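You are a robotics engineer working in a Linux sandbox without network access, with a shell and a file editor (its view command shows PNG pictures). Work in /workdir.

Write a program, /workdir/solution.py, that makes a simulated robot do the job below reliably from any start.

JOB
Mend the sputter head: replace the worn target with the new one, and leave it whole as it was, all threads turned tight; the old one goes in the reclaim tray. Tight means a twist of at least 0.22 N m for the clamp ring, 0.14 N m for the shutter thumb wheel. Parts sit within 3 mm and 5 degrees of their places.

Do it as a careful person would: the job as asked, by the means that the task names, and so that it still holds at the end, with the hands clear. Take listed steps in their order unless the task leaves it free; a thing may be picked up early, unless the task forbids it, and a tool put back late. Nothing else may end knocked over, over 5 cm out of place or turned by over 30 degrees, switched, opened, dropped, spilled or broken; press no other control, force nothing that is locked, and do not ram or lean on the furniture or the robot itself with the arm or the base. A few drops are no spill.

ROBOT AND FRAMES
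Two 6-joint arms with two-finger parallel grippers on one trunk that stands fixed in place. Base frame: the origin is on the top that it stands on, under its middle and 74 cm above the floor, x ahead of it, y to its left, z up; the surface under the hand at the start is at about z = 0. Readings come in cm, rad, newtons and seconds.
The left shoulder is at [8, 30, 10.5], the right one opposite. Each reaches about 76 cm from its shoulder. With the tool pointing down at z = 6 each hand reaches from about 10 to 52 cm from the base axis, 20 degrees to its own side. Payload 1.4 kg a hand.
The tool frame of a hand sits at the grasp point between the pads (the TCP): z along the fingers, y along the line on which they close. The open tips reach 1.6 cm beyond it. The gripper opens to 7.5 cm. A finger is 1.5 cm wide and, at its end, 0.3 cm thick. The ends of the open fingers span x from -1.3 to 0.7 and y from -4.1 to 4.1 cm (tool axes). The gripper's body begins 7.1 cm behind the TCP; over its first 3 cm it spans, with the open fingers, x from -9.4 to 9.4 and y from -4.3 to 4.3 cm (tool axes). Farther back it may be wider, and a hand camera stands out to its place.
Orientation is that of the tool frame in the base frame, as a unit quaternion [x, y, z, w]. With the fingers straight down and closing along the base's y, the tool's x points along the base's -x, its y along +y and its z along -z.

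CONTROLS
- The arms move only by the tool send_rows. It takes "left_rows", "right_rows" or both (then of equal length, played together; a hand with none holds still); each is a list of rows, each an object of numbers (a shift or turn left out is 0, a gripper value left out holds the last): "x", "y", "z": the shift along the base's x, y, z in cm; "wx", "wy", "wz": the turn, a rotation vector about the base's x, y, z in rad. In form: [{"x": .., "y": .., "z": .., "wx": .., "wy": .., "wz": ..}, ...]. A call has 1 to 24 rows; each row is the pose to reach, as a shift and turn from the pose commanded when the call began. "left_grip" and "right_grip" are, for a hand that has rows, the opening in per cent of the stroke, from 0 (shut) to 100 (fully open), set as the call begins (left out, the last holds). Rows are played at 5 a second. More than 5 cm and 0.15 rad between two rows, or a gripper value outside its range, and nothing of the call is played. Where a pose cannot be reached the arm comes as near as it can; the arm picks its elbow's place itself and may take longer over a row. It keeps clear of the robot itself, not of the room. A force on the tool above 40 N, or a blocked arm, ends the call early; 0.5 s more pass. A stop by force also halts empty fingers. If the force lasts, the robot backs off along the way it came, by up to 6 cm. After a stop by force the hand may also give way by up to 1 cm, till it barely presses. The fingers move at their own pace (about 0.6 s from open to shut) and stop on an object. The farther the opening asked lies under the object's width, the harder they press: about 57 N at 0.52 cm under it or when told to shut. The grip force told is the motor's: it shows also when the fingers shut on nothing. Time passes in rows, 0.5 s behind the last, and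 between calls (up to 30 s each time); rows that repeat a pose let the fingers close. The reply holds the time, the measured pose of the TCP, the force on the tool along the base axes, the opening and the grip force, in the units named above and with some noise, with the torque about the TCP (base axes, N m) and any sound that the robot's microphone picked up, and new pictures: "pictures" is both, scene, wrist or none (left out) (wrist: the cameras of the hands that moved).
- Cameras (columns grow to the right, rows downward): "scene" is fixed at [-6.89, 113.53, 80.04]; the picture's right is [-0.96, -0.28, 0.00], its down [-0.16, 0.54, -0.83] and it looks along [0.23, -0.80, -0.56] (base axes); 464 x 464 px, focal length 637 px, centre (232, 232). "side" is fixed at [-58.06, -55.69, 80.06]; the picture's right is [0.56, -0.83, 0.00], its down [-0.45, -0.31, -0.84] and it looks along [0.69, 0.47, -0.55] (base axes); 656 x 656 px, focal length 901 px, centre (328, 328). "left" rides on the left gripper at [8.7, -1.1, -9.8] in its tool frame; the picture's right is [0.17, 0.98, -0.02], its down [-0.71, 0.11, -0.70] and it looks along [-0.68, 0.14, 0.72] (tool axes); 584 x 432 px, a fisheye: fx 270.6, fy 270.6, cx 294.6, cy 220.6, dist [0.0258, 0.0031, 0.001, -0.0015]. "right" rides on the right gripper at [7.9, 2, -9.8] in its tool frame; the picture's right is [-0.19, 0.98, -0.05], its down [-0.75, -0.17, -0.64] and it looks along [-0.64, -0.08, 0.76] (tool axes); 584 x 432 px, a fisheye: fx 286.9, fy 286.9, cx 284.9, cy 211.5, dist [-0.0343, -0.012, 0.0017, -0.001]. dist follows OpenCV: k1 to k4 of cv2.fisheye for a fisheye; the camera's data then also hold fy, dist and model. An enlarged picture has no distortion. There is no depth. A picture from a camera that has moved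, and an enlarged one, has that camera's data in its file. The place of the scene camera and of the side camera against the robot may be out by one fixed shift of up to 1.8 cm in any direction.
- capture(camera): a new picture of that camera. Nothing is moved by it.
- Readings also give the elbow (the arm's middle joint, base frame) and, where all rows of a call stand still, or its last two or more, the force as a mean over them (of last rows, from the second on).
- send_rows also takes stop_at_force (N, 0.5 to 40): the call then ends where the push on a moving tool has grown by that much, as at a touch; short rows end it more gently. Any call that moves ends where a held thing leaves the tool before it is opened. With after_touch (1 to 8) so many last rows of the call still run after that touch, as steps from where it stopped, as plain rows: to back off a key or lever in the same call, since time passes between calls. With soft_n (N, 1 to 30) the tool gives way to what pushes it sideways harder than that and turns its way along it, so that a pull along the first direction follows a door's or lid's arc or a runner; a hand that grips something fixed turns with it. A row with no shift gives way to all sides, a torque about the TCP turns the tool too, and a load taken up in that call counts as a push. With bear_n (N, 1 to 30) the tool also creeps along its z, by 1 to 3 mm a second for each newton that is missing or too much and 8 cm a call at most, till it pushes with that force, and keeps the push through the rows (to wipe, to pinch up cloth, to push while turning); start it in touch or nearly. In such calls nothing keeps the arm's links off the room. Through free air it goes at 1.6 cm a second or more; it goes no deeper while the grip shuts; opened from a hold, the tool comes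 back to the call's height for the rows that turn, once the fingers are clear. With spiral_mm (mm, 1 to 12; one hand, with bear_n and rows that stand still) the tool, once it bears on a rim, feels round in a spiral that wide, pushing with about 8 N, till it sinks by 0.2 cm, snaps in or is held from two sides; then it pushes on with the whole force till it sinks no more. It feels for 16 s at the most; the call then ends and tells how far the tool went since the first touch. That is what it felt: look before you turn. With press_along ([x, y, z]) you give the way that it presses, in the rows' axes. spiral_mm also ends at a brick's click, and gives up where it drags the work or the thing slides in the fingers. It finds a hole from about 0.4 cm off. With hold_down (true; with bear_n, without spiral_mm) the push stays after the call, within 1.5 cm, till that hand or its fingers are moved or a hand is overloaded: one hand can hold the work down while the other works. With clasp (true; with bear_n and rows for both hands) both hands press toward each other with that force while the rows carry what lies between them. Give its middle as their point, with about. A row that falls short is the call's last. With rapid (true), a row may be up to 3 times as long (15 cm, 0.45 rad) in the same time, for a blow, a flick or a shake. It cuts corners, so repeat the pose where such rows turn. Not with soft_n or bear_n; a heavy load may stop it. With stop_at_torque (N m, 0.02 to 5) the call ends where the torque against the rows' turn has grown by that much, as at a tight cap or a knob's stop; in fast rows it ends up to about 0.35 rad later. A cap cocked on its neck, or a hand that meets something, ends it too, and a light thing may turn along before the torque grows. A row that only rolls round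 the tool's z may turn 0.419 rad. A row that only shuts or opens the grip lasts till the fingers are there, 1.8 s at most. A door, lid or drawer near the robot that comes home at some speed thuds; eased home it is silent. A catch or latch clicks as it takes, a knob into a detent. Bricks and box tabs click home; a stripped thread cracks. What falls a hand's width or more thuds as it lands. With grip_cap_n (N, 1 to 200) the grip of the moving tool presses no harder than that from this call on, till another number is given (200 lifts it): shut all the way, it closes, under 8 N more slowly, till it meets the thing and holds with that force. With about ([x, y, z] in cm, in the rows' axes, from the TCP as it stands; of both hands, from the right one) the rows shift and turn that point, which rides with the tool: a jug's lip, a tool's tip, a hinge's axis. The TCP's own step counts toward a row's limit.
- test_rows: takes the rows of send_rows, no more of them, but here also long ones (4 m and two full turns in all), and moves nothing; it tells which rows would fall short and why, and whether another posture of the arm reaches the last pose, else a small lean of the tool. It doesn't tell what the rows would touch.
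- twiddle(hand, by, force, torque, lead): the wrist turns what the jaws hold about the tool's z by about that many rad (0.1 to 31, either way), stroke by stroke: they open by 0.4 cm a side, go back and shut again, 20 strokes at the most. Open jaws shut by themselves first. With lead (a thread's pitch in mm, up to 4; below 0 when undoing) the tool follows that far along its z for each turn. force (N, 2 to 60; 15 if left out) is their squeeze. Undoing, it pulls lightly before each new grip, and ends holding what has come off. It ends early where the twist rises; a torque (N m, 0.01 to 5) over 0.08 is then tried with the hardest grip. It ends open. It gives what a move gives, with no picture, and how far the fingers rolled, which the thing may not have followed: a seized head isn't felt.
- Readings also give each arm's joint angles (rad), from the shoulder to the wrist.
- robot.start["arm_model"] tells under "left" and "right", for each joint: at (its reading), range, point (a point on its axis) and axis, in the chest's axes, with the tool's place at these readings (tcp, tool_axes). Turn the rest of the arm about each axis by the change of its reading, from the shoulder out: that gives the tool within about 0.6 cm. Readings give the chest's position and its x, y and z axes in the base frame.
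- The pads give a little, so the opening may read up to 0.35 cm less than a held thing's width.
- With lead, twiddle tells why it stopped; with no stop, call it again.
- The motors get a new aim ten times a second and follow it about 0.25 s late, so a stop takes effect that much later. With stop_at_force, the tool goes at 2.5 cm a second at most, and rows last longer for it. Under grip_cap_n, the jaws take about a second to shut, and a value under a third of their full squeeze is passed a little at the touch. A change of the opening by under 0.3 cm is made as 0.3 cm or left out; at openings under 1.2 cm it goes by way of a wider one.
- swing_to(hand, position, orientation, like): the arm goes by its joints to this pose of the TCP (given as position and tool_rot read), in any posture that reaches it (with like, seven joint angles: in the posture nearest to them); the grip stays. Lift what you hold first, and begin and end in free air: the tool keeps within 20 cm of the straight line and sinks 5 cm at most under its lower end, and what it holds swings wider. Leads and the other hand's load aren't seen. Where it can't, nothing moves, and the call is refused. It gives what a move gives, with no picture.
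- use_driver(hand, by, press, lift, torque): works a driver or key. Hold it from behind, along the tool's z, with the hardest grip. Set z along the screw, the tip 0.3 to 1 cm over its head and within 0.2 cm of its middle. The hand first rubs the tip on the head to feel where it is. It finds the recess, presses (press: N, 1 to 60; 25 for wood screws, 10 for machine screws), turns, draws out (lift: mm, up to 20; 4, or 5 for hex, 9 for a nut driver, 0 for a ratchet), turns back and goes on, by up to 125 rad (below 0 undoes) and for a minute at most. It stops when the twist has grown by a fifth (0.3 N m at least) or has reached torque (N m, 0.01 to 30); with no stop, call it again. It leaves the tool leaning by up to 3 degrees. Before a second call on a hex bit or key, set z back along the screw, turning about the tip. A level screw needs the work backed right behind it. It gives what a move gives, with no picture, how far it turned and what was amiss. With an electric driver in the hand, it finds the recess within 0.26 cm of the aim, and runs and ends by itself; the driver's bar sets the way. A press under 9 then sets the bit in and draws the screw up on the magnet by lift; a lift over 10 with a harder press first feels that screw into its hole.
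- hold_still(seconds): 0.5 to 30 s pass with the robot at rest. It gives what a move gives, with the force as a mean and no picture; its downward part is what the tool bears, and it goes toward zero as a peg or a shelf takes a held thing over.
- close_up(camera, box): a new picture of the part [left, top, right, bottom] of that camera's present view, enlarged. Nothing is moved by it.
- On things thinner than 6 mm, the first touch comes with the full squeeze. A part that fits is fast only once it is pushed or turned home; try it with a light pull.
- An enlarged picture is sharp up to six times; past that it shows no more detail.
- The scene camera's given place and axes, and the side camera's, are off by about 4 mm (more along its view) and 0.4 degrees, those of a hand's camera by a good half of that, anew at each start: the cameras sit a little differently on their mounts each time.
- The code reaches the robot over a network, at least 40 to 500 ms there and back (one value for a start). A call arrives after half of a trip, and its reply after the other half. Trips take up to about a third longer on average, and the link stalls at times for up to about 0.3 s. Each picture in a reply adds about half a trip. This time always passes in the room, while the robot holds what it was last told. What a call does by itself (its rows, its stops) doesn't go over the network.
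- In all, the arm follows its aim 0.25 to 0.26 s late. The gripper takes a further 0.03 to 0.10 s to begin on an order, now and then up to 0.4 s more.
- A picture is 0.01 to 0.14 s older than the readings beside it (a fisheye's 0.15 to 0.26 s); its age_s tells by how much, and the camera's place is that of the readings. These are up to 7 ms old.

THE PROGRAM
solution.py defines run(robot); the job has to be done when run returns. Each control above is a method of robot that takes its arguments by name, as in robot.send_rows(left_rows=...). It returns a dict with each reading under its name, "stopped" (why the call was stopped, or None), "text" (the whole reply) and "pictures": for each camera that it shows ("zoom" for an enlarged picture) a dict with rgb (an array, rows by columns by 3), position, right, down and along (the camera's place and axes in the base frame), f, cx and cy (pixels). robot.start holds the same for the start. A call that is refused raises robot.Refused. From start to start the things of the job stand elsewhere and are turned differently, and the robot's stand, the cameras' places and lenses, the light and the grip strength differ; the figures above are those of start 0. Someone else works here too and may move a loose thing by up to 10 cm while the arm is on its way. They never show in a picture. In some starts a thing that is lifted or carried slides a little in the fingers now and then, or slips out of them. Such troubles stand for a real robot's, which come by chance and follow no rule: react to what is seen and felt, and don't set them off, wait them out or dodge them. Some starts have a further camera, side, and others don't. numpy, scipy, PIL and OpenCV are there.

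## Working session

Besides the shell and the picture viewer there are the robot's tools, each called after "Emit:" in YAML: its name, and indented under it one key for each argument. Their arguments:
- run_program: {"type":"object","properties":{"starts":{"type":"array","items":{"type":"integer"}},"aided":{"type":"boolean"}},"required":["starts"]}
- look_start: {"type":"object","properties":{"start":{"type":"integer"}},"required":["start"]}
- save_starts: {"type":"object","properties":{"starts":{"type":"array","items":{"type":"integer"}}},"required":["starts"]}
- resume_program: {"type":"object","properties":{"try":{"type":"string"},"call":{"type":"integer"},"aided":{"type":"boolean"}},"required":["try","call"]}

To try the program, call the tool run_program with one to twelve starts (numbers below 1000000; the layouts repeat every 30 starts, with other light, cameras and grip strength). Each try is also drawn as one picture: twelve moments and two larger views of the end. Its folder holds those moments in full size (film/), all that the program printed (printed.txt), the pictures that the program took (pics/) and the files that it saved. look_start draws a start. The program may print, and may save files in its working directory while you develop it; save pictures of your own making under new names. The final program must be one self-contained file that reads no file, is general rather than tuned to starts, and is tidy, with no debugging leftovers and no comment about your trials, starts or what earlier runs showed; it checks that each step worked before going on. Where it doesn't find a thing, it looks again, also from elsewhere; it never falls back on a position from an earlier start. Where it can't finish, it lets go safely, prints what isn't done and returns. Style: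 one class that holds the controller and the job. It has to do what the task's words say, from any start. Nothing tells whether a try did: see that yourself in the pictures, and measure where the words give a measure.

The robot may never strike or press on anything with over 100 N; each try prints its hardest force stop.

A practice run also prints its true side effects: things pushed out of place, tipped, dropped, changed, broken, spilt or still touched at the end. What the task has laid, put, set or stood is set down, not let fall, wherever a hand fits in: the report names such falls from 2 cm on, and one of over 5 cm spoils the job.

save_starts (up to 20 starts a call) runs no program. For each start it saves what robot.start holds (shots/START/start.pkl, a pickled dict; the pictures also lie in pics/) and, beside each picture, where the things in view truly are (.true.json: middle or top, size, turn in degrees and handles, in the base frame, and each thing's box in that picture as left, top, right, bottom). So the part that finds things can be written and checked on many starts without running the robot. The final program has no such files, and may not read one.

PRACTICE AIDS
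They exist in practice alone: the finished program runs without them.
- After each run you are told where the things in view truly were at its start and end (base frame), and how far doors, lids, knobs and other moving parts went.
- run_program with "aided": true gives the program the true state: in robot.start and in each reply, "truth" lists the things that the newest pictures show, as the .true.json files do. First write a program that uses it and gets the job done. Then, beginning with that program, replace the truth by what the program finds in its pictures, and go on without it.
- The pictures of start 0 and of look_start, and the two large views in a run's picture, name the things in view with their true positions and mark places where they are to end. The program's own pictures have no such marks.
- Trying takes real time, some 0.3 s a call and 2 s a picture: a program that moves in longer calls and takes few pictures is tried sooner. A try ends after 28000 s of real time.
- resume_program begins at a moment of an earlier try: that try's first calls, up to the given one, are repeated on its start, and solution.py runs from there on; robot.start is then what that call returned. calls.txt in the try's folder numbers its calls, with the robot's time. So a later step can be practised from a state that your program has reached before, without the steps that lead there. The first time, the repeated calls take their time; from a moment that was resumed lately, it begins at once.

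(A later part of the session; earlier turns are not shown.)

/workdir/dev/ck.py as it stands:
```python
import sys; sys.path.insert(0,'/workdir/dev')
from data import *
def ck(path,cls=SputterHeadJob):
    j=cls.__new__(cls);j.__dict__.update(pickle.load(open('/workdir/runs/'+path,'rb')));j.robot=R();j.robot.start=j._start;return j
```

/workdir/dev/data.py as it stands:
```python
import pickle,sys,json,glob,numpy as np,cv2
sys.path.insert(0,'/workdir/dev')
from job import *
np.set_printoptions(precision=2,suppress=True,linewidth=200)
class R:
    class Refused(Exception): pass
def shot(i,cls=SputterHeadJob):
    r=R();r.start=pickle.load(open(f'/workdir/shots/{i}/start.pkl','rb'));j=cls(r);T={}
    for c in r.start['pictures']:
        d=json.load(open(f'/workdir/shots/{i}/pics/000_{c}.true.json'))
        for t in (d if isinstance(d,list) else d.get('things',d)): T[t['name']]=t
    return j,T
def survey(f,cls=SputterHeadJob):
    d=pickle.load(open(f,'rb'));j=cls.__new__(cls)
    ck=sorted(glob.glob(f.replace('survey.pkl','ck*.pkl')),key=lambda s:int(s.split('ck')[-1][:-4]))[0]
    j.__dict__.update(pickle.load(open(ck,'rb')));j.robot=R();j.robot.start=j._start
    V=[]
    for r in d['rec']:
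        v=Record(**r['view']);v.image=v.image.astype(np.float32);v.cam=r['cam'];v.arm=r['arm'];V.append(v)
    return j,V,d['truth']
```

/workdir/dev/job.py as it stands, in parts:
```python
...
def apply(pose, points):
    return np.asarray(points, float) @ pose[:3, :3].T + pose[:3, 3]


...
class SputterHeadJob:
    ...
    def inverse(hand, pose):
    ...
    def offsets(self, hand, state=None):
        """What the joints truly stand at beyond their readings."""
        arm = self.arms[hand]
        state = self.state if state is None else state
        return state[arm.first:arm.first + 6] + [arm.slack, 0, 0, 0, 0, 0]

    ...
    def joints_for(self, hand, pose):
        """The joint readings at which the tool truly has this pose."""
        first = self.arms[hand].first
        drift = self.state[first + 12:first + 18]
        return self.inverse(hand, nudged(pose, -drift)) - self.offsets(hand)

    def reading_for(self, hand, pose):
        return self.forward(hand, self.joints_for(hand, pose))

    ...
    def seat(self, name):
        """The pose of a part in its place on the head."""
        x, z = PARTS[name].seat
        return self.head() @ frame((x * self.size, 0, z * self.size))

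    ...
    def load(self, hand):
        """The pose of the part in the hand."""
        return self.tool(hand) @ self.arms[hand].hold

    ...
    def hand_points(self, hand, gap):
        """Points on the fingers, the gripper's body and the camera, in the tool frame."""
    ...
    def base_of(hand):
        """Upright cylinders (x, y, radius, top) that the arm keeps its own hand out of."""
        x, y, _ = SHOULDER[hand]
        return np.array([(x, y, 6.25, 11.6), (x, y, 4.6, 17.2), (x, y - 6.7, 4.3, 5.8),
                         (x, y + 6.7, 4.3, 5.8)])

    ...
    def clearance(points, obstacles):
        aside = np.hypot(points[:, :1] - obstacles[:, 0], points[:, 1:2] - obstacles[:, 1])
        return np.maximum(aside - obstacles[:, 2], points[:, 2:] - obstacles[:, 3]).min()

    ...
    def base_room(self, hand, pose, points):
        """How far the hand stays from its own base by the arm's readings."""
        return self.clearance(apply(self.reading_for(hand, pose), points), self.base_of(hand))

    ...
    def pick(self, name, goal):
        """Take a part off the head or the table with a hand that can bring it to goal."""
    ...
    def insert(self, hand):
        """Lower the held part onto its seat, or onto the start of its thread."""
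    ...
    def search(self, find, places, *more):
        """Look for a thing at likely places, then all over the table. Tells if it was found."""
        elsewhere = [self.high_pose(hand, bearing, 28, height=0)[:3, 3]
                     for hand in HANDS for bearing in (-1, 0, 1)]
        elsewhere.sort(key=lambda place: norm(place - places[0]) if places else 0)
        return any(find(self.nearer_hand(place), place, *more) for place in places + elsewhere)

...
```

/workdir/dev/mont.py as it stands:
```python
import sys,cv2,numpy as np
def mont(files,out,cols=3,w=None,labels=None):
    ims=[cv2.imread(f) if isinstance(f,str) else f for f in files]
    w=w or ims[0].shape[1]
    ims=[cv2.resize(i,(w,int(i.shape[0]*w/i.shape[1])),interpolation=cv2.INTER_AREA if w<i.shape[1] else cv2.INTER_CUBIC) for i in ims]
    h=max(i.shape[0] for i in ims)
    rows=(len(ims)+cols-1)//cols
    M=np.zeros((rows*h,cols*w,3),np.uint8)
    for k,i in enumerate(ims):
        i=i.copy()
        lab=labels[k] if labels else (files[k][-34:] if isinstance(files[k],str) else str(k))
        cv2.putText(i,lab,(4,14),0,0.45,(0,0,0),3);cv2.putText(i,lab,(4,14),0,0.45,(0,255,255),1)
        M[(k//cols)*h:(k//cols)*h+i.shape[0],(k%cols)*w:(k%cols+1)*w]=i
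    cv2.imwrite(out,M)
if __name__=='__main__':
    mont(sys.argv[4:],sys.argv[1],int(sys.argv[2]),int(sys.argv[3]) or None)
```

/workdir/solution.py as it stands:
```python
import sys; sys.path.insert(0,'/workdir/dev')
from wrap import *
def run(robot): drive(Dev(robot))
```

```bash
cd /workdir && ls -la runs/018_start0 runs/020_start0 | head -40; head -c 1500 runs/018_start0/printed.txt; echo; head -c 1200 runs/020_start0/printed.txt; wc -l runs/018_start0/calls.txt runs/020_start*/calls.txt
```

```text
runs/018_start0:
total 4568
drwxr-xr-x  5 agent agent    4096 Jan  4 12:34 .
drwxr-xr-x 48 agent agent    4096 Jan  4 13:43 ..
-rw-r--r--  1 agent agent     997 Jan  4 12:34 calls.log
-rw-r--r--  1 agent agent   10976 Jan  1  1970 calls.txt
-rw-r--r--  1 agent agent 3477283 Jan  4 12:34 ck8.pkl
drwxr-xr-x  2 agent agent    4096 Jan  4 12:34 film
-rw-r--r--  1 agent agent 1014379 Jan  1  1970 film.png
drwxr-xr-x  2 agent agent    4096 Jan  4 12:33 fits
-rw-r--r--  1 agent agent      22 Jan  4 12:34 log.txt
drwxr-xr-x  2 agent agent    4096 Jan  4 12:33 pics
-rw-r--r--  1 agent agent       0 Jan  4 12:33 printed.txt
-rw-r--r--  1 agent agent  138564 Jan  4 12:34 probe.pkl
-rw-r--r--  1 agent agent    1274 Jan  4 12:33 solution.py

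runs/020_start0:
total 4604
drwxr-xr-x  5 agent agent    4096 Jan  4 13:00 .
drwxr-xr-x 48 agent agent    4096 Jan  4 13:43 ..
-rw-r--r--  1 agent agent    1052 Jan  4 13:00 calls.log
-rw-r--r--  1 agent agent   12656 Jan  1  1970 calls.txt
-rw-r--r--  1 agent agent 3477284 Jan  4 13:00 ck8.pkl
drwxr-xr-x  2 agent agent    4096 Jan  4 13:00 film
-rw-r--r--  1 agent agent  999476 Jan  1  1970 film.png
drwxr-xr-x  2 agent agent    4096 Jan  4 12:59 fits
-rw-r--r--  1 agent agent      22 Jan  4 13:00 log.txt
drwxr-xr-x  2 agent agent    4096 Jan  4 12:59 pics
-rw-r--r--  1 agent agent       0 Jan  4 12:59 printed.txt
-rw-r--r--  1 agent agent  181176 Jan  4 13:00 probe.pkl
-rw-r--r--  1 agent agent    1455 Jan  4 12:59 solution.py

  528 runs/018_start0/calls.txt
  608 runs/020_start0/calls.txt
  608 runs/020_start2/calls.txt
  608 runs/020_start3/calls.txt
 2352 total
```

```bash
cd /workdir && cat runs/020_start0/solution.py; cat runs/018_start0/solution.py; python3 - <<'EOF'
import pickle
for r in ('018_start0','020_start0'):
    d=pickle.load(open(f'/workdir/runs/{r}/probe.pkl','rb'));print(len(d),d[5],d[100])
EOF
```

```text
import sys; sys.path.insert(0,'/workdir/dev')
from wrap import *
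def run(robot):
    j=Aided(robot);j.cheat()
    for h in HANDS: j.move(h,raised(j.tool(h),6),2)
    for h in HANDS: j.travel(h,j.rest_pose(h))
    rng=np.random.default_rng(int(j.state[0]*10));out=[]
    for h in HANDS:
        j.travel(h,j.high_pose(h,0,22,0,17),4.3);arm=j.arms[h];n=0
        while n<300:
            b=rng.uniform(-1.7,1.7);r=rng.uniform(7.5,19)
            roll=rng.uniform(-2,2);lean=rng.choice([-0.45,-0.3,-0.15,0,0.2,0.45]);z=rng.choice([0.3,0.3,1,3,6,10]);side=rng.choice([0,0,0.15,-0.15])
            tips=np.r_[SHOULDER[h][:2]+r*np.array([np.cos(b),np.sin(b)]),z]
            p=j.hand_pose(tips,b+np.pi+roll,lean);p=swung(p,tips,p[:3,0]*side)
            if j.reserve(h,p)<0.0: continue
            c=j.clearance(apply(p,j.hand_points(h,4.3)),j.base_of(h))
            if not -2.2<c<2.8: continue
            ps=[j.eased(h,j.high_pose(h,b,26,0,12)),j.eased(h,j.high_pose(h,b,26,roll*0.9,10)),p]
            ps[2:2]=[frame(9*np.array([np.cos(b),np.sin(b),0.3]))@p]
            if j.reserve(h,ps[2])<0 or max(norm(between(arm.aim,q)[3:]) for q in ps)>3: continue
            rows=[dict(zip(("x","y","z","wx","wy","wz"),map(float,between(arm.aim,q)))) for q in ps]
            t=robot.test_rows(**{h+'_rows':rows})['text'];n+=1
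            out.append((h,p,c,t))
        j.travel(h,j.rest_pose(h))
    j.checkpoint();pickle.dump((out,j.arms),open('probe.pkl','wb'))
import sys; sys.path.insert(0,'/workdir/dev')
from wrap import *
def run(robot):
    j=Aided(robot);j.cheat()
    for h in HANDS: j.move(h,raised(j.tool(h),6),2)
    for h in HANDS: j.travel(h,j.rest_pose(h))
    rng=np.random.default_rng(int(j.state[0]*10));out=[]
    for h in HANDS:
        j.travel(h,j.high_pose(h,0,24,0,15));arm=j.arms[h];n=0
        while n<260:
            b=rng.uniform(-1.9,1.9);r=rng.uniform(8,24) if n<190 else rng.uniform(18,45)
            if n>=190: b=-np.sign(SHOULDER[h][1])*rng.uniform(0.9,1.6)
            roll=rng.uniform(-2,2);lean=rng.choice(LEANS[:4]);z=rng.choice([0.7,0.7,5,11])
            tips=np.r_[SHOULDER[h][:2]+r*np.array([np.cos(b),np.sin(b)]),z]
            p=j.hand_pose(tips,b+np.pi+roll,lean)
            if j.reserve(h,p)<0.0: continue
            c=j.clearance(apply(p,j.hand_points(h,7.5)),j.obstacles(h)[:10])
            if not -2.5<c<6: continue
            p0=j.eased(h,j.high_pose(h,np.clip(b,-1,1),25,roll*0.8,13))
            rows=[dict(zip(("x","y","z","wx","wy","wz"),map(float,between(arm.aim,q)))) for q in (p0,p)]
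            t=robot.test_rows(**{h+'_rows':rows})['text'];n+=1
            out.append((h,p,c,t))
        j.travel(h,j.rest_pose(h))
    j.checkpoint();pickle.dump(out,open('probe.pkl','wb'))
520 ('left', array([[-0.8960062 , -0.09919404,  0.43282033, 27.98394359],
       [-0.08931899,  0.99506811,  0.04314599, 27.14059646],
       [-0.43496553,  0.        , -0.9004471 , 12.44071536],
       [ 0.        ,  0.        ,  0.        ,  1.        ]]), np.float64(2.6835741279725713), 'every row is in reach') ('left', array([[ 0.66289947, -0.72007997, -0.20505884,  1.48677613],
       [-0.68791867, -0.69389109,  0.21279818, 47.68111056],
       [-0.29552021,  0.        , -0.95533649,  2.22853838],
       [ 0.        ,  0.        ,  0.        ,  1.        ]]), np.float64(3.842289576311991), 'every row is in reach')Traceback (most recent call last):
  File "<stdin>", line 3, in <module>
IndexError: tuple index out of range
```

```bash
cd /workdir && cat > dev/t_base.py <<'EOF'
import sys,re; sys.path.insert(0,'/workdir/dev')
from ck import *
D=[]
for s in (0,2,3):
    out,arms=pickle.load(open(f'/workdir/runs/020_start{s}/probe.pkl','rb'));j,T=shot(s)
    for h,p,c,t in out:
        if 'every row' in t: y=0
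        elif re.search(r'row 4: the arm would meet',t) and 'row 3' not in t and 'row 2' not in t: y=1
        else: continue
        P=j.hand_points(h,4.3);W=apply(p,P);B=j.base_of(h);d=np.maximum(np.hypot(W[:,:1]-B[:,0],W[:,1:2]-B[:,1])-B[:,2],W[:,2:]-B[:,3]);i=np.unravel_index(d.argmin(),d.shape)
        D.append((y,d.min(),P[i[0]],W[i[0]]-[*SHOULDER[h][:2],0],i[1],j.inverse(h,p),t,h,p,j))
if __name__=='__main__':
    y=np.array([d[0] for d in D]);c=np.array([d[1] for d in D])
    for lo in np.arange(-2,4,0.5): m=(c>=lo)&(c<lo+.5);print(lo,m.sum(),y[m].sum())
    for d in sorted([d for d in D if d[0] and d[1]>0.5],key=lambda d:-d[1])[:20]: print(round(d[1],2),d[2],d[3],d[4],d[5],re.findall(r'short by [\d.]+',d[6]))
EOF
python3 dev/t_base.py; sed -n '266,268p;276,277p;294,297p' runs/022_start73/calls.log | cut -c1-200; sed -n '268p' runs/022_start73/calls.txt | cut -c1-600
```

```text
-2.0 119 116
-1.5 159 151
-1.0 178 147
-0.5 194 112
0.0 176 44
0.5 205 12
1.0 164 1
1.5 108 0
2.0 78 0
2.5 30 1
3.0 11 0
3.5 0 0
2.67 [0.45 2.4  1.6 ] [ 0.05 13.67  1.48] 3 [ 1.5   0.13  0.64 -0.44  0.02  0.38] ['short by 9.5']
1.04 [ 1.8  -4.45 -7.1 ] [ 5.55 -4.73 10.93] 0 [-0.88 -0.15  0.9  -0.39  0.31 -0.39] ['short by 0.4']
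0.97 [ 0.62 -2.19 -0.77] [ 6.46 -3.23 12.02] 0 [-0.42 -0.59  0.71 -0.1   0.15  0.11] ['short by 1.5']
0.92 [ 0.62 -2.19 -0.77] [-0.59 -7.15 12.02] 0 [-1.66 -0.6   0.71 -0.11  0.15  0.04] ['short by 0.6']
0.91 [10.64  3.14 -9.14] [ 2.18  6.77 12.51] 0 [ 1.5  -0.    0.73 -0.59 -0.04  0.3 ] ['short by 6.5']
0.88 [ 0.45 -2.4   1.6 ] [ 5.22 -4.86  6.13] 0 [-0.61 -0.26  0.77 -0.22  0.04 -0.13] ['short by 1.7']
0.75 [10.61  3.48 -8.91] [ 1.56 -5.12 14.38] 1 [-0.21  0.    0.89 -0.49 -0.2   0.44] ['short by 0.3']
0.73 [-1.71  4.65 -6.3 ] [ 6.38  2.82 10.9 ] 0 [ 0.66 -0.61  0.99 -0.38  0.    1.37] ['short by 0.3']
0.67 [10.64  3.14 -9.14] [ 5.03 -1.59 13.7 ] 1 [-0.44  0.03  0.77 -0.5  -0.04  0.14] ['short by 0.4']
0.67 [11.29 -3.05 -8.99] [-0.66 -5.23 15.16] 1 [-1.53 -0.09  0.7  -0.46  0.02 -0.13] ['short by 4.5']
0.6 [ 0.62  2.19 -0.77] [ 4.5   5.13 12.2 ] 0 [ 0.57 -0.8   0.76 -0.15  0.03  0.16] ['short by 2.7']
0.55 [0.45 2.4  1.6 ] [ 6.71 -1.09 10.07] 0 [-0.13 -0.45  0.67 -0.08 -0.05  0.33] ['short by 0.4']
0.53 [10.64  3.14 -9.14] [ 4.92  1.46 14.91] 1 [ 0.8   0.11  0.8  -0.43 -0.03  0.36] ['short by 0.6']
0.51 [10.64  3.14 -9.14] [ 4.13 -3.01 14.91] 1 [-0.1   0.11  0.8  -0.43 -0.03  0.36] ['short by 0.6']
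#266 t=473.7 send_rows {'left_grip': 100.0, 'left_rows': 11} p=[16.87, -10.15, 20.54] F=[-1.4, 1.4, -1.9] T=[-0.09, -0.02, 0.0] gap=7.5/0.1 q6=0.038 
#267 t=473.7 capture {'camera': 'left'}
#268 t=480.2 send_rows {'left_grip': 56.01, 'left_rows': 23} p=[20.67, 32.85, 8.83] F=[1.0, 1.4, 3.9] T=[-0.02, 0.13, -0.05] gap=4.2/0.1 q6=-1.117 ["left hand out of reach, approached as far as the ar
#276 t=494.4 close_up {'camera': 'left', 'box': [263, 13, 316, 61]}
#277 t=501.0 send_rows {'left_grip': 55.97, 'left_rows': 18} p=[20.42, 33.31, 8.02] F=[0.0, 0.5, 1.1] T=[-0.01, 0.06, -0.02] gap=4.2/0.1 q6=-1.368 ["left hand out of reach, approached as far as the ar
#294 t=535.9 close_up {'camera': 'left', 'box': [263, 13, 316, 61]}
#295 t=540.8 send_rows {'left_grip': 55.95, 'left_rows': 9} p=[21.46, 33.02, 5.78] F=[0.6, 1.3, 2.5] T=[-0.08, 0.09, -0.11] gap=4.2/0.0 q6=0.59 
#296 t=540.8 close_up {'camera': 'left', 'box': [232, 110, 349, 207]}
#297 t=542.6 send_rows {'left_rows': 3} p=[21.47, 32.62, 4.64] F=[-0.4, 2.4, 2.7] T=[-0.06, 0.08, -0.08] gap=4.2/0.0 q6=0.639 
268 480.2 s send_rows
```

```bash
cd /workdir && cat > /tmp/t.py <<'EOF'
import sys; sys.path.insert(0,'/workdir/dev')
from t_base import *
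y=np.array([d[0] for d in D]);q=np.array([d[5] for d in D]);c0=np.array([d[1] for d in D])
for lo in np.arange(-1.3,-0.5,0.1): m=(q[:,1]>=lo)&(q[:,1]<lo+.1);print(round(lo,1),m.sum(),y[m].sum(),np.sort(c0[m&(y==0)]).round(1)[:12],np.sort(c0[m&(y==1)]).round(1)[-5:])
J=[ck(f'022_start73/ck{n}.pkl') for n in (268,277,286)]
for name,extra in (('none',np.zeros((0,3))),('box10',[(x,s*4.3,-10) for x in np.linspace(-9.6,1.8,8) for s in np.linspace(-1,1,7)]),('box12',[(x,s*4.3,-12) for x in np.linspace(-9.6,1.8,8) for s in np.linspace(-1,1,7)]),('cyl',[(-4.4+4.5*np.cos(t),4.5*np.sin(t),z) for t in np.arange(16)*.3925 for z in(-12,-17)]),('cyl6',[(-4.4+6*np.cos(t),6*np.sin(t),z) for t in np.arange(16)*.3925 for z in(-9,-12)])):
    f=lambda j,h,p:j.clearance(apply(p,np.r_[j.hand_points(h,4.3),extra]),j.base_of(h))
    c=np.array([f(d[9],d[7],d[8]) for d in D])
    print(name,[round(f(j,'left',j.arms['left'].read),2) for j in J],[(int(((c>=lo)&(c<lo+.5)).sum()),int(y[(c>=lo)&(c<lo+.5)].sum())) for lo in np.arange(-1.5,2,.5)])
EOF
python3 /tmp/t.py
```

```text
-1.3 0 0 [] []
-1.2 1 1 [] [-3.3]
-1.1 13 11 [-0.5 -0.2] [-1.5 -1.3 -1.2 -1.  -0.9]
-1.0 44 40 [-0.7 -0.3 -0.3  0. ] [-1.3 -1.2 -0.9 -0.9 -0.2]
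-0.9 92 74 [-1.9 -1.2 -0.9 -0.7 -0.5 -0.4 -0.4 -0.3 -0.2 -0.1 -0.1 -0. ] [-0.3 -0.3  0.   0.4  0.6]
-0.8 153 113 [-1.5 -0.9 -0.5 -0.4 -0.4 -0.4 -0.3 -0.1 -0.1 -0.1  0.2  0.3] [-0.1  0.1  0.1  0.2  0.3]
-0.7 191 126 [-1.8 -1.8 -1.4 -1.2 -1.1 -0.9 -0.8 -0.3 -0.3 -0.1 -0.1  0.1] [0.2 0.2 0.4 0.5 0.7]
-0.6 204 109 [-0.8 -0.8 -0.7 -0.6 -0.6 -0.5 -0.5 -0.4 -0.3 -0.3 -0.2 -0.1] [0.1 0.2 0.5 0.9 1. ]
none [np.float64(1.62), np.float64(2.02), np.float64(1.89)] [(159, 151), (178, 147), (194, 112), (176, 44), (205, 12), (164, 1), (108, 0)]
box10 [np.float64(1.62), np.float64(2.02), np.float64(1.89)] [(160, 149), (178, 147), (193, 111), (177, 44), (201, 12), (164, 1), (107, 0)]
box12 [np.float64(1.62), np.float64(2.02), np.float64(1.89)] [(159, 151), (180, 148), (192, 111), (178, 44), (205, 12), (163, 1), (108, 0)]
cyl [np.float64(1.62), np.float64(2.02), np.float64(1.89)] [(159, 151), (178, 147), (194, 112), (176, 44), (205, 12), (164, 1), (108, 0)]
cyl6 [np.float64(1.24), np.float64(1.06), np.float64(0.82)] [(158, 149), (186, 152), (197, 110), (176, 38), (204, 12), (151, 1), (109, 0)]
```

```bash
cd /workdir && cat > /tmp/t.py <<'EOF'
import sys; sys.path.insert(0,'/workdir/dev')
from ck import *
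class P(SputterHeadJob):
    def play(s,hand,poses,gap=None,**o):
        pts=s.hand_points(hand,4.2)
        for p in poses[-9:]: print(s.reading_for(hand,p)[:3,3],s.joints_for(hand,p),round(s.base_room(hand,p,pts),2),round(s.base_room(hand,p,s.hand_points(hand,7.5)),2))
        raise SystemExit
j=ck('022_start73/ck267.pkl',P);print(j.lying['new target'],j.offsets('left'));j.pick('new target',j.seat('new target'))
EOF
python3 /tmp/t.py
```

```text
[[ 0.97 -0.02 -0.25 19.98]
 [-0.02  0.99 -0.14 34.11]
 [ 0.25  0.14  0.96  0.28]
 [ 0.    0.    0.    1.  ]] [ 0.06  0.01  0.02  0.06  0.01 -0.04]
[19.34 20.19 12.52] [-0.76 -0.69  0.73 -0.44 -0.06 -0.78] 3.22 3.22
[20.07 22.42 11.92] [-0.63 -0.74  0.77 -0.44 -0.06 -0.84] 3.38 3.1
[20.84 24.85 11.33] [-0.48 -0.78  0.81 -0.45 -0.07 -0.9 ] 3.4 2.65
[21.24 27.54 10.74] [-0.32 -0.81  0.85 -0.46 -0.07 -0.97] 3.02 2.05
[21.16 30.28 10.15] [-0.15 -0.85  0.88 -0.47 -0.07 -1.03] 2.47 1.32
[20.62 32.81  9.56] [ 0.01 -0.9   0.92 -0.47 -0.07 -1.1 ] 1.79 0.9
[20.66 32.81  8.23] [ 0.01 -0.91  0.98 -0.51 -0.07 -1.1 ] 1.62 0.35
[20.7  32.81  6.9 ] [ 0.01 -0.91  1.03 -0.56 -0.07 -1.1 ] 1.66 0.13
[20.74 32.81  5.57] [ 0.01 -0.92  1.09 -0.61 -0.07 -1.1 ] 1.7 0.17
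```

```bash
cd /workdir && for s in 44 51 56 59 67 73 34 35 38 58; do grep -B4 -m1 " state " runs/022_start$s/log.txt | grep -v "find_part\| 0. 0. 0.\]$" | cut -c1-200 | sed 's/state.*new/new/'; grep -m1 "find_part" runs/022_start$s/log.txt | cut -d'>' -f2; done; rm -f v/a.jpg; python3 dev/mont.py v/a.jpg 5 380 $(for s in 44 51 56 59 67 73 34 35 38 58; do ls runs/022_start$s/fits/*_target.jpg | sed -n 2p; done)
```

```text
#36 t=69.2   fit target 0.824 d [-0. -0. -0.] [ 0. -0. -0.]
#36 t=69.2   fit target 0.439 d [ 0.01  0.07 -0.2 ] [-1.8  4.9  0.1]
#37 t=69.2   fit target 0.659 d [ 0.01 -0.03  0.01] [-2.   0.4  0. ]
#37 t=69.2 new [12.27 -9.15  0.26] 0.0
 True ([12.9, -9.4, 0.5], 124.0, 0, [-0.1, 1.1])
#39 t=76.8   fit target 0.73 d [-0. -0. -0.] [ 0.  0. -0.]
#39 t=76.8   fit target 0.0 d [0. 0. 0.] [0. 0. 0.]
#40 t=76.8   fit target 0.369 d [ 0.08  0.17 -0.64] [-1.8 -8.9 -0.1]
#40 t=76.8 new [11.12 41.76  0.09] 7.336
 True ([11.4, 41.6, 0.7], -160.0, 15, [-0.6, 1.9])
#39 t=69.8   fit target 0.847 d [ 0. -0. -0.] [ 0. -0.  0.]
#39 t=69.8   fit target 0.183 d [-0.1  -0.03  0.16] [-1. -1. -0.]
#40 t=69.8   fit target 0.737 d [-0.07 -0.03  0.37] [-0.3  1.9  0. ]
#40 t=69.8 new [15.84 29.85 -0.1 ] 0.0
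 True ([15.3, 29.0, 0.2], 10.0, 0, [-0.4, 0.8])
#39 t=79.9   fit target 0.743 d [-0. -0. -0.] [-0.  0.  0.]
#39 t=79.9   fit target 0.0 d [0. 0. 0.] [0. 0. 0.]
#40 t=79.9   fit target 0.556 d [-0.27 -0.17  0.63] [-0.   1.2 -0.1]
#40 t=79.9 new [36.11 45.95  0.26] 22.248
 True ([36.8, 45.4, 0.4], 32.0, 21, [-0.9, 1.8])
#47 t=94.9   fit target 0.801 d [ 0. -0.  0.] [0. 0. 0.]
#47 t=94.9   fit target 0.524 d [-0.12  0.01 -0.27] [ 5.6 -0.4 -0.1]
#48 t=94.9   fit target 0.636 d [-0.1   0.07  0.4 ] [-0.3  0.5  0. ]
#48 t=94.9 new [18.7  18.95 -0.24] 0.0
 True ([19.1, 18.7, 0.7], 39.0, 0, [0.0, 1.3])
#47 t=90.1   fit target 0.82 d [0. 0. 0.] [ 0. -0. -0.]
#47 t=90.1   fit target 0.002 d [ 0.  0. -0.] [-0.  0. -0.]
#48 t=90.1   fit target 0.464 d [ 0.09  0.04 -0.07] [ 1.3 -5.5 -0.2]
#48 t=90.1 new [19.98 34.11  0.28] 16.575
 True ([21.6, 32.5, 1.3], 92.0, 0, [0.7, 1.9])
#39 t=69.3   fit target 0.691 d [-0. -0. -0.] [ 0. -0. -0.]
#39 t=69.3   fit target 0.0 d [0. 0. 0.] [0. 0. 0.]
#40 t=69.3   fit target 0.52 d [-0.1  -0.18  0.41] [-3.2  2.   0.1]
#40 t=69.3 new [15.15 42.84  0.26] 0.0
 True ([16.5, 42.2, 0.4], -44.0, 0, [-0.2, 1.0])
#49 t=107.1   fit target 0.821 d [-0.  0. -0.] [ 0. -0. -0.]
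#49 t=107.1   fit target 0.367 d [ 0.04 -0.03  0.73] [ 1.2 -0.7 -0. ]
#50 t=107.1   fit target 0.64 d [-0.06  0.01 -0.01] [-0.7  2.3  0. ]
#50 t=107.1 new [36.07 35.48  0.56] 0.0
 True ([35.9, 35.4, 1.1], -65.0, 0, [0.4, 1.7])
#49 t=96.8   fit target 0.738 d [ 0.  0. -0.] [0. 0. 0.]
#49 t=96.8   fit target 0.0 d [0. 0. 0.] [0. 0. 0.]
#50 t=96.8   fit target 0.549 d [ 0.05 -0.09  0.14] [-2.2 -1.1  0. ]
#50 t=96.8 new [16.97 31.99  0.93] 0.0
 True ([17.9, 31.3, 1.5], 81.0, 0, [0.8, 2.2])
#46 t=79.2   fit target 0.715 d [-0.  0. -0.] [-0. -0.  0.]
#46 t=79.2   fit target 0.387 d [ 0.02  0.01 -0.08] [-1.1  3.4 -0. ]
#47 t=79.2   fit target 0.607 d [-0.14  0.13  0.46] [ 1.6  0.6 -0. ]
#47 t=79.2 new [15.39 17.33  0.69] 0.0
 True ([15.3, 17.1, 1.4], -12.0, 0, [0.7, 2.0])
```

View /workdir/v/a.jpg

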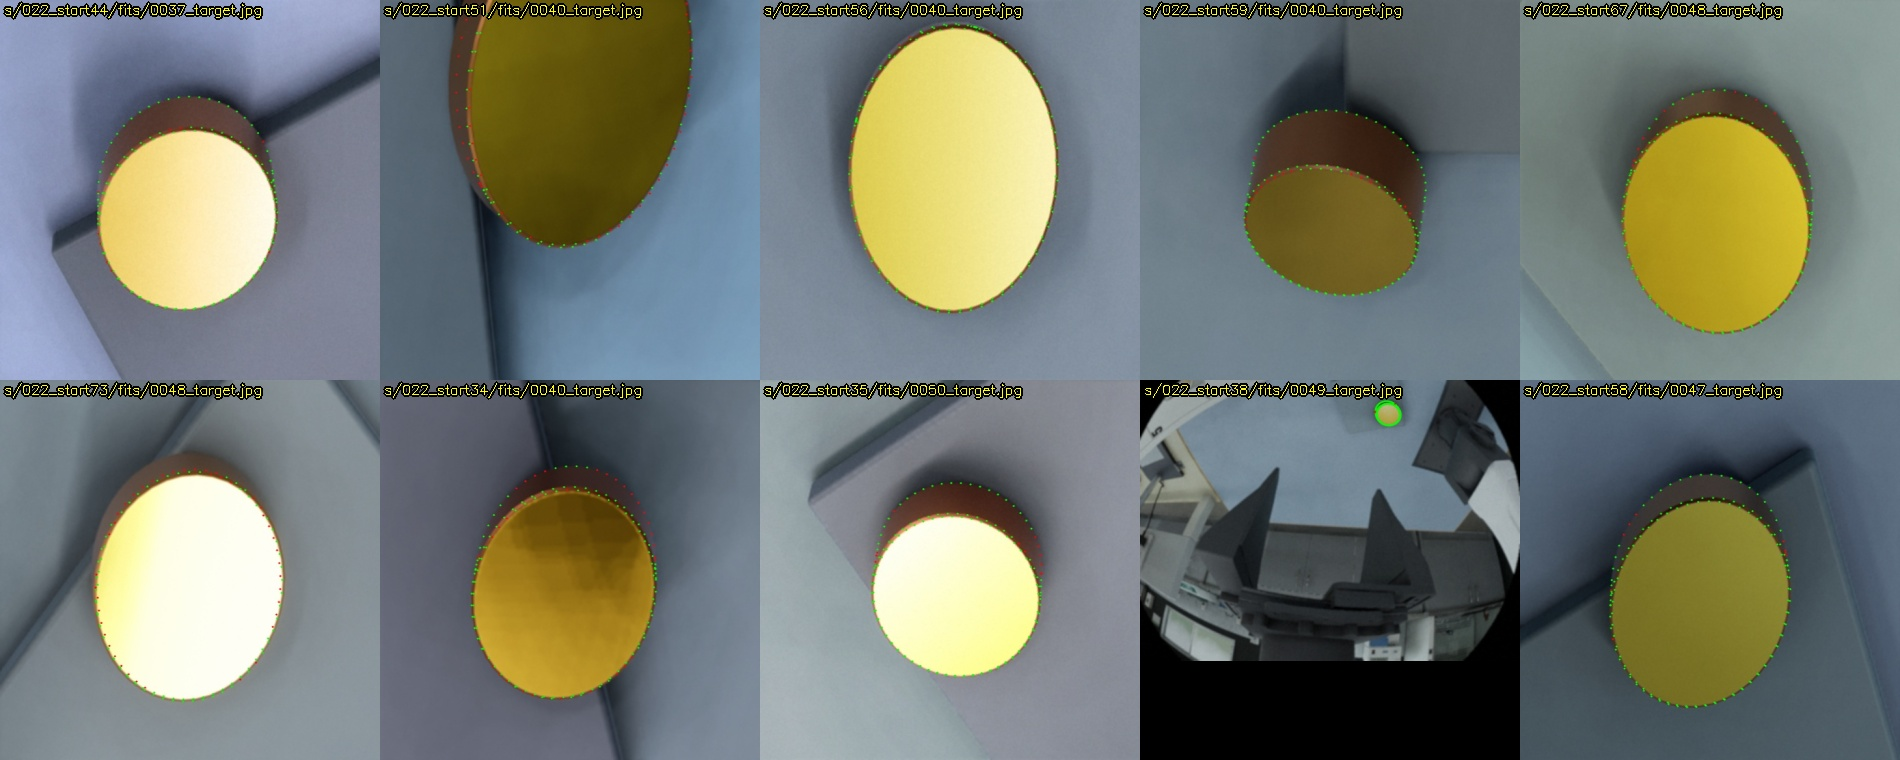

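```bash
cd /workdir && cat > dev/turns.py <<'EOF'
import re,sys,glob,ast,numpy as np
for d in sorted(glob.glob(f'/workdir/runs/{sys.argv[1]}_*')):
    L=open(d+'/log.txt').read().split('CHECKPOINT step ')
    out=[]
    for b in L[1:]:
        i=int(b.split()[0])
        if i in (0,4):
            sp=re.findall(r'low=np.float64\((.*?)\), high=np.float64\((.*?)\)',b)
            if not sp: continue
            span=float(sp[-1][1])-float(sp[-1][0]);n=b.count('  stroke')
            out.append(f'{"wheel" if i==0 else "ring"} off {n*span/6.283:.2f}-{(n+1)*span/6.283:.2f}')
        if i in (7,11):
            tw=re.findall(r'twist \w+ \w+ (\w+) (\d+) steps (\(.*?\)|None) (\(.*?\)|None)',b)
            try:
                y=[ast.literal_eval(t[k])[1] for t in tw for k in (2,3)];tot=sum((y[k]-y[k+1]+20)%360-20 for k in range(len(y)-1))/360
                out.append(f'on {tot:.2f} {[int(t[1]) for t in tw]} last {y[-2]-y[-1]:.0f}')
            except Exception: out.append(f'on ? {[int(t[1]) for t in tw]}')
    print(d[-7:],' | '.join(out))
EOF
python3 dev/turns.py 022; for s in 44 38; do grep -B3 -A9 RECOVER runs/022_start$s/log.txt | cut -c1-170; done
```

```text
start34 wheel off 2.86-3.44 | ring off 2.12-2.47 | on 2.37 [4, 4, 4, 4, 4, 4, 4, 4, 3] last 2 | on 3.17 [4, 4, 4, 4, 4, 4, 3] last 0
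start35 wheel off 2.86-3.44 | ring off 1.64-2.05 | on 2.04 [4, 4, 4, 4, 4, 5] last 5 | on 2.92 [4, 4, 4, 4, 4, 13] last 27
start38 wheel off 2.58-3.09 | ring off 2.23-2.61 | on 2.43 [4, 4, 4, 4, 4, 3] last 1 | on 2.79 [4, 4, 4, 4, 4, 4, 3] last 0
start44 wheel off 2.86-3.44 | ring off 2.27-2.60 | on 2.46 [4, 4, 4, 4, 4, 4, 4, 4, 4] last 2 | on 2.94 [4, 4, 4, 4, 4, 4, 3] last 0
start51 wheel off 2.86-3.44 | ring off 2.25-2.82 | on 2.29 [4, 4, 4, 4, 4, 3] last 1 | on 3.27 [4, 4, 4, 4, 4, 4, 5] last 1
start56 wheel off 3.44-4.01 | ring off 2.01-2.41 | on 2.34 [4, 4, 4, 4, 4, 4, 3] last 4 | on 3.54 [4, 4, 4, 4, 4, 4, 4, 3] last 1
start58 wheel off 2.86-3.44 | ring off 1.81-2.18 | on 1.95 [4, 4, 4, 4, 4, 4, 3] last 4 | on 2.65 [4, 4, 4, 4, 4, 3] last 0
start59 wheel off 2.86-3.44 | ring off 1.91-2.29 | on 2.04 [4, 4, 4, 4, 4, 4, 4, 3] last 1 | on 2.87 [4, 4, 4, 4, 4, 6] last 10
start67 wheel off 2.86-3.44 | ring off 1.46-1.95 | on 1.71 [4, 4, 4, 4, 4] last 3 | on ? []
start73 wheel off 3.51-3.73 | ring off 2.01-2.34 | on 2.27 [4, 4, 4, 4, 4, 4, 4, 3] last 1 | on 3.65 [4, 4, 4, 4, 4, 4, 4, 4, 4, 4, 5, 4, 4, 4, 4, 4, 4, 4, 3] last 2
#404 t=702.7 use right -> right
#404 t=702.7 plan_grip right friction collar -> 1.0 ([24.4, -18.1, -0.5], -40.0, 0, [-0.9, 0.0])
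#407 t=711.3   fit collar 0.123 d [1.22 1.15 0.5 ] [-1.   2.7 -0. ]
#407 t=711.3 RECOVER friction collar the friction collar isn't where it was
#407 t=711.3 CHECKPOINT recover friction collar
#412 t=720.1   fit head 0.573 d [-0.11 -0.01 -0.  ] [ 0.  -0.2  0.1]
#412 t=720.1 use right -> right
#414 t=723.4   scan 0.774 54 [ 18.53 -22.5   -0.27] 3.061
#414 t=723.4   fit collar 0.773 d [-0. -0. -0.] [ 0. -0.  0.]
#414 t=723.4   fit collar 0.502 d [-0.03  0.07 -1.29] [2.1 2.1 0. ]
#415 t=723.4   fit collar 0.666 d [ 0.05  0.05 -0.13] [-0.2  3.3  0. ]
#415 t=723.4 find_part right friction collar -> True ([19.2, -22.4, -0.5], -43.0, 0, [-0.9, 0.0])
#415 t=723.4 plan_grip left friction collar -> -0.18 ([19.2, -22.4, -0.5], -43.0, 0, [-0.9, 0.0])
--
#522 t=891.8   fit head 0.581 d [-0.03  0.05 -0.04] [0.1 0.1 0.1]
#523 t=893.8   settle 1 [ 0.02 -0.06  0.  ] [ 0.1 -0.   0. ]
#528 t=899.7 twist thumb wheel False 4 steps ([37.8, -31.8, 10.6], 30.0, 0, [9.9, 11.3]) ([37.8, -31.8, 10.6], 20.0, 0, [9.9, 11.2]) ([36.6, -25.9, 5.2], -78.0, 0, [-0.9,
#529 t=904.1 RECOVER thumb wheel stopped in row 14 (right hand): the held thing left the tool; the commanded pose is now the measured one
#529 t=904.1 CHECKPOINT recover thumb wheel
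#534 t=913.6   fit head 0.597 d [-0.11  0.09 -0.04] [ 0.2  0.4 -0.4]
#534 t=913.6 use right -> right
#536 t=916.4   scan 0.39 82 [ 45.92 -34.5    0.6 ] 3.956
#536 t=916.4   fit wheel 0.395 d [ 0. -0.  0.] [-0. -0. -0.]
#536 t=916.4   fit wheel 0.75 d [ 0.03 -0.13 -0.08] [-0.4 -0.4 -0. ]
#537 t=916.4   fit wheel 0.734 d [-0.04  0.03  0.07] [0.4 0.2 0. ]
#537 t=916.4 find_part right thumb wheel -> True ([37.8, -31.8, 10.6], -3.0, 0, [9.9, 11.2])
#537 t=916.4 plan_strokes left thumb wheel -> namespace(lean=0.0, low=0.0, high=0.0) ([37.8, -31.8, 10.6], -3.0, 0, [9.9, 11.2])
#256 t=454.6 use left -> left
#256 t=454.6 plan_grip left clamp ring -> 1.0 ([14.7, 4.0, 1.1], 87.0, 0, [0.0, 2.2])
#258 t=459.3   fit ring 0.055 d [ 1.27 -0.29  0.37] [-1.1  0.2  0. ]
#258 t=459.3 RECOVER clamp ring the clamp ring isn't where it was
#258 t=459.3 CHECKPOINT recover clamp ring
#263 t=468.1   fit head 0.492 d [0.26 0.04 0.11] [-0.2  0.   0.3]
#263 t=468.1 use left -> left
#265 t=471.5   scan 0.661 164 [13.39  8.9   0.25] 1.241
#265 t=471.5   fit ring 0.658 d [-0.  0. -0.] [-0. -0.  0.]
#265 t=471.5   fit ring 0.291 d [ 0.19  0.2  -0.65] [1.2 0.9 0. ]
#266 t=471.5   fit ring 0.596 d [-0.03  0.1   0.25] [ 0.8  0.  -0. ]
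#266 t=471.5 find_part left clamp ring -> True ([14.0, 9.2, 1.1], 87.0, 0, [0.0, 2.2])
#266 t=471.5 plan_grip left clamp ring -> 1.0 ([14.0, 9.2, 1.1], 87.0, 0, [0.0, 2.2])
```

```bash
cd /workdir && cat runs/022_*/calls.log | grep -o "\[['\"].*" | sed 's/[0-9.]\+/N/g' | cut -c1-170 | sort | uniq -c | sort -rn | head -20; for s in 34 35 38 44 51 56 58 59 67 73; do for n in $(grep "twist.*True" runs/022_start$s/log.txt | cut -d' ' -f1 | tr -d '#'); do echo -n "$s: "; sed -n "$((n-4)),$((n))p" runs/022_start$s/calls.log | grep -o "T=\[[^]]*\]" | sed 's/.*, //;s/]//' | tr '\n' ' '; echo -n " | "; done; echo; done
```

```text
    423 ['head pan, tilt: [-N, N]']
      9 ['heard: snap']
      9 ['heard: pop']
      6 ['right hand out of reach, approached as far as the arm can: row N (row N: joint N at its end (N is at the shoulder); short by N cm and N rad)']
      3 ["left hand out of reach, approached as far as the arm can: row N (row N: the arm would meet the robot's body; short by N cm and N rad)"]
      1 ['stopped in row N (left hand): the torque grew by the amount asked; the commanded pose is now the measured one']
      1 ['head pan, tilt: [-N, N]', 'stopped in row N (right hand): the held thing left the tool; the commanded pose is now the measured one']
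      1 ['head pan, tilt: [-N, N]', 'heard: snap']
      1 ['head pan, tilt: [-N, N]', 'heard: pop']
34: -0.05 0.04 0.33 0.62 0.63  | 34: 0.03 0.01 0.37 0.62 0.53  | 
35: 0.22 0.31 0.38 0.45 0.49  | 35: 0.28 0.3 0.24 0.31 0.67  | 
38: 0.03 -0.09 0.45 0.69 1.09  | 38: -0.03 -0.16 0.31 0.44 0.67  | 
44: -0.11 0.21 0.45 0.53 0.59  | 44: -0.02 -0.01 0.46 0.67 0.8  | 
51: 0.11 0.35 0.66 0.85  | 51: 0.45 0.42 0.3 0.44 0.51  | 
56: 0.04 0.15 0.42 0.47 0.56  | 56: 0.0 -0.03 0.42 0.49 0.45  | 
58: 0.0 0.11 0.43 0.59 0.69  | 58: -0.01 0.03 0.42 0.7 0.63  | 
59: -0.04 0.3 0.44 0.76  | 59: 0.31 0.28 0.32 0.34 0.75  | 
67: 0.01 0.14 0.58 0.53 0.75  | 
73: -0.05 0.04 0.44 0.74 0.66  | 73: -0.01 -0.03 0.36 0.66 0.84  | 
```

```bash
cd /workdir && cat > dev/tw.py <<'EOF'
import re,sys,glob,numpy as np
for d in sorted(glob.glob(f'/workdir/runs/{sys.argv[1]}_*')):
    C=open(d+'/calls.log').read().split('\n');n0=int(C[0].split()[0][1:])
    for nm in ('clamp ring','thumb wheel'):
        o=[]
        for m in re.finditer(r'#(\d+) .*twist '+nm+r' (\w+) (\d+) steps',open(d+'/log.txt').read()):
            n,k=int(m[1]),int(m[3]);T=[float(re.search(r'T=\[.*?, .*?, (.*?)\]',C[i-n0])[1]) for i in range(n-k+1,n+1)]
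            o.append(f'{np.mean(T[-2:]):.2f}' if m[2]=='False' else str(T))
        print(d[-7:],nm[:5],*o)
EOF
python3 dev/tw.py 022
```

```text
start34 clamp 0.09 0.07 0.08 0.03 0.04 0.03 0.04 0.07 [0.33, 0.62, 0.63]
start34 thumb 0.08 0.05 0.03 0.08 0.08 0.10 [0.37, 0.62, 0.53]
start35 clamp 0.05 0.07 -0.01 0.09 0.07 [0.22, 0.31, 0.38, 0.45, 0.49]
start35 thumb 0.06 0.07 0.12 0.02 0.07 [0.14, 0.16, 0.18, 0.16, 0.18, 0.22, 0.16, 0.27, 0.28, 0.3, 0.24, 0.31, 0.67]
start38 clamp 0.01 0.07 0.06 0.10 0.07 [0.45, 0.69, 1.09]
start38 thumb 0.04 0.10 0.07 0.07 0.10 0.06 [0.31, 0.44, 0.67]
start44 clamp 0.08 0.10 0.07 0.05 0.12 0.10 0.07 0.01 [0.21, 0.45, 0.53, 0.59]
start44 thumb 0.12 0.00 0.10 0.07 0.09 0.11 [0.46, 0.67, 0.8]
start51 clamp 0.12 0.07 0.05 0.01 0.02 [0.35, 0.66, 0.85]
start51 thumb 0.04 0.11 0.10 0.08 0.01 0.10 [0.45, 0.42, 0.3, 0.44, 0.51]
start56 clamp 0.10 0.07 0.08 0.07 0.02 0.04 [0.42, 0.47, 0.56]
start56 thumb 0.07 0.09 0.06 0.07 0.10 0.05 0.08 [0.42, 0.49, 0.45]
start58 clamp 0.13 0.08 0.06 0.01 0.09 0.10 [0.43, 0.59, 0.69]
start58 thumb 0.08 0.08 0.00 0.08 0.09 [0.42, 0.7, 0.63]
start59 clamp 0.07 0.10 0.04 -0.01 0.08 0.07 0.01 [0.3, 0.44, 0.76]
start59 thumb 0.03 0.05 0.06 0.08 0.08 [0.32, 0.31, 0.28, 0.32, 0.34, 0.75]
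start67 clamp 0.12 0.08 0.07 0.11 [0.14, 0.58, 0.53, 0.75]
start67 thumb
start73 clamp 0.10 0.07 0.14 0.04 0.04 0.11 0.02 [0.44, 0.74, 0.66]
start73 thumb 0.10 0.08 0.07 0.07 0.11 0.07 0.11 0.10 0.07 0.12 0.12 0.12 0.12 0.07 0.08 0.09 0.10 0.04 [0.36, 0.66, 0.84]
```

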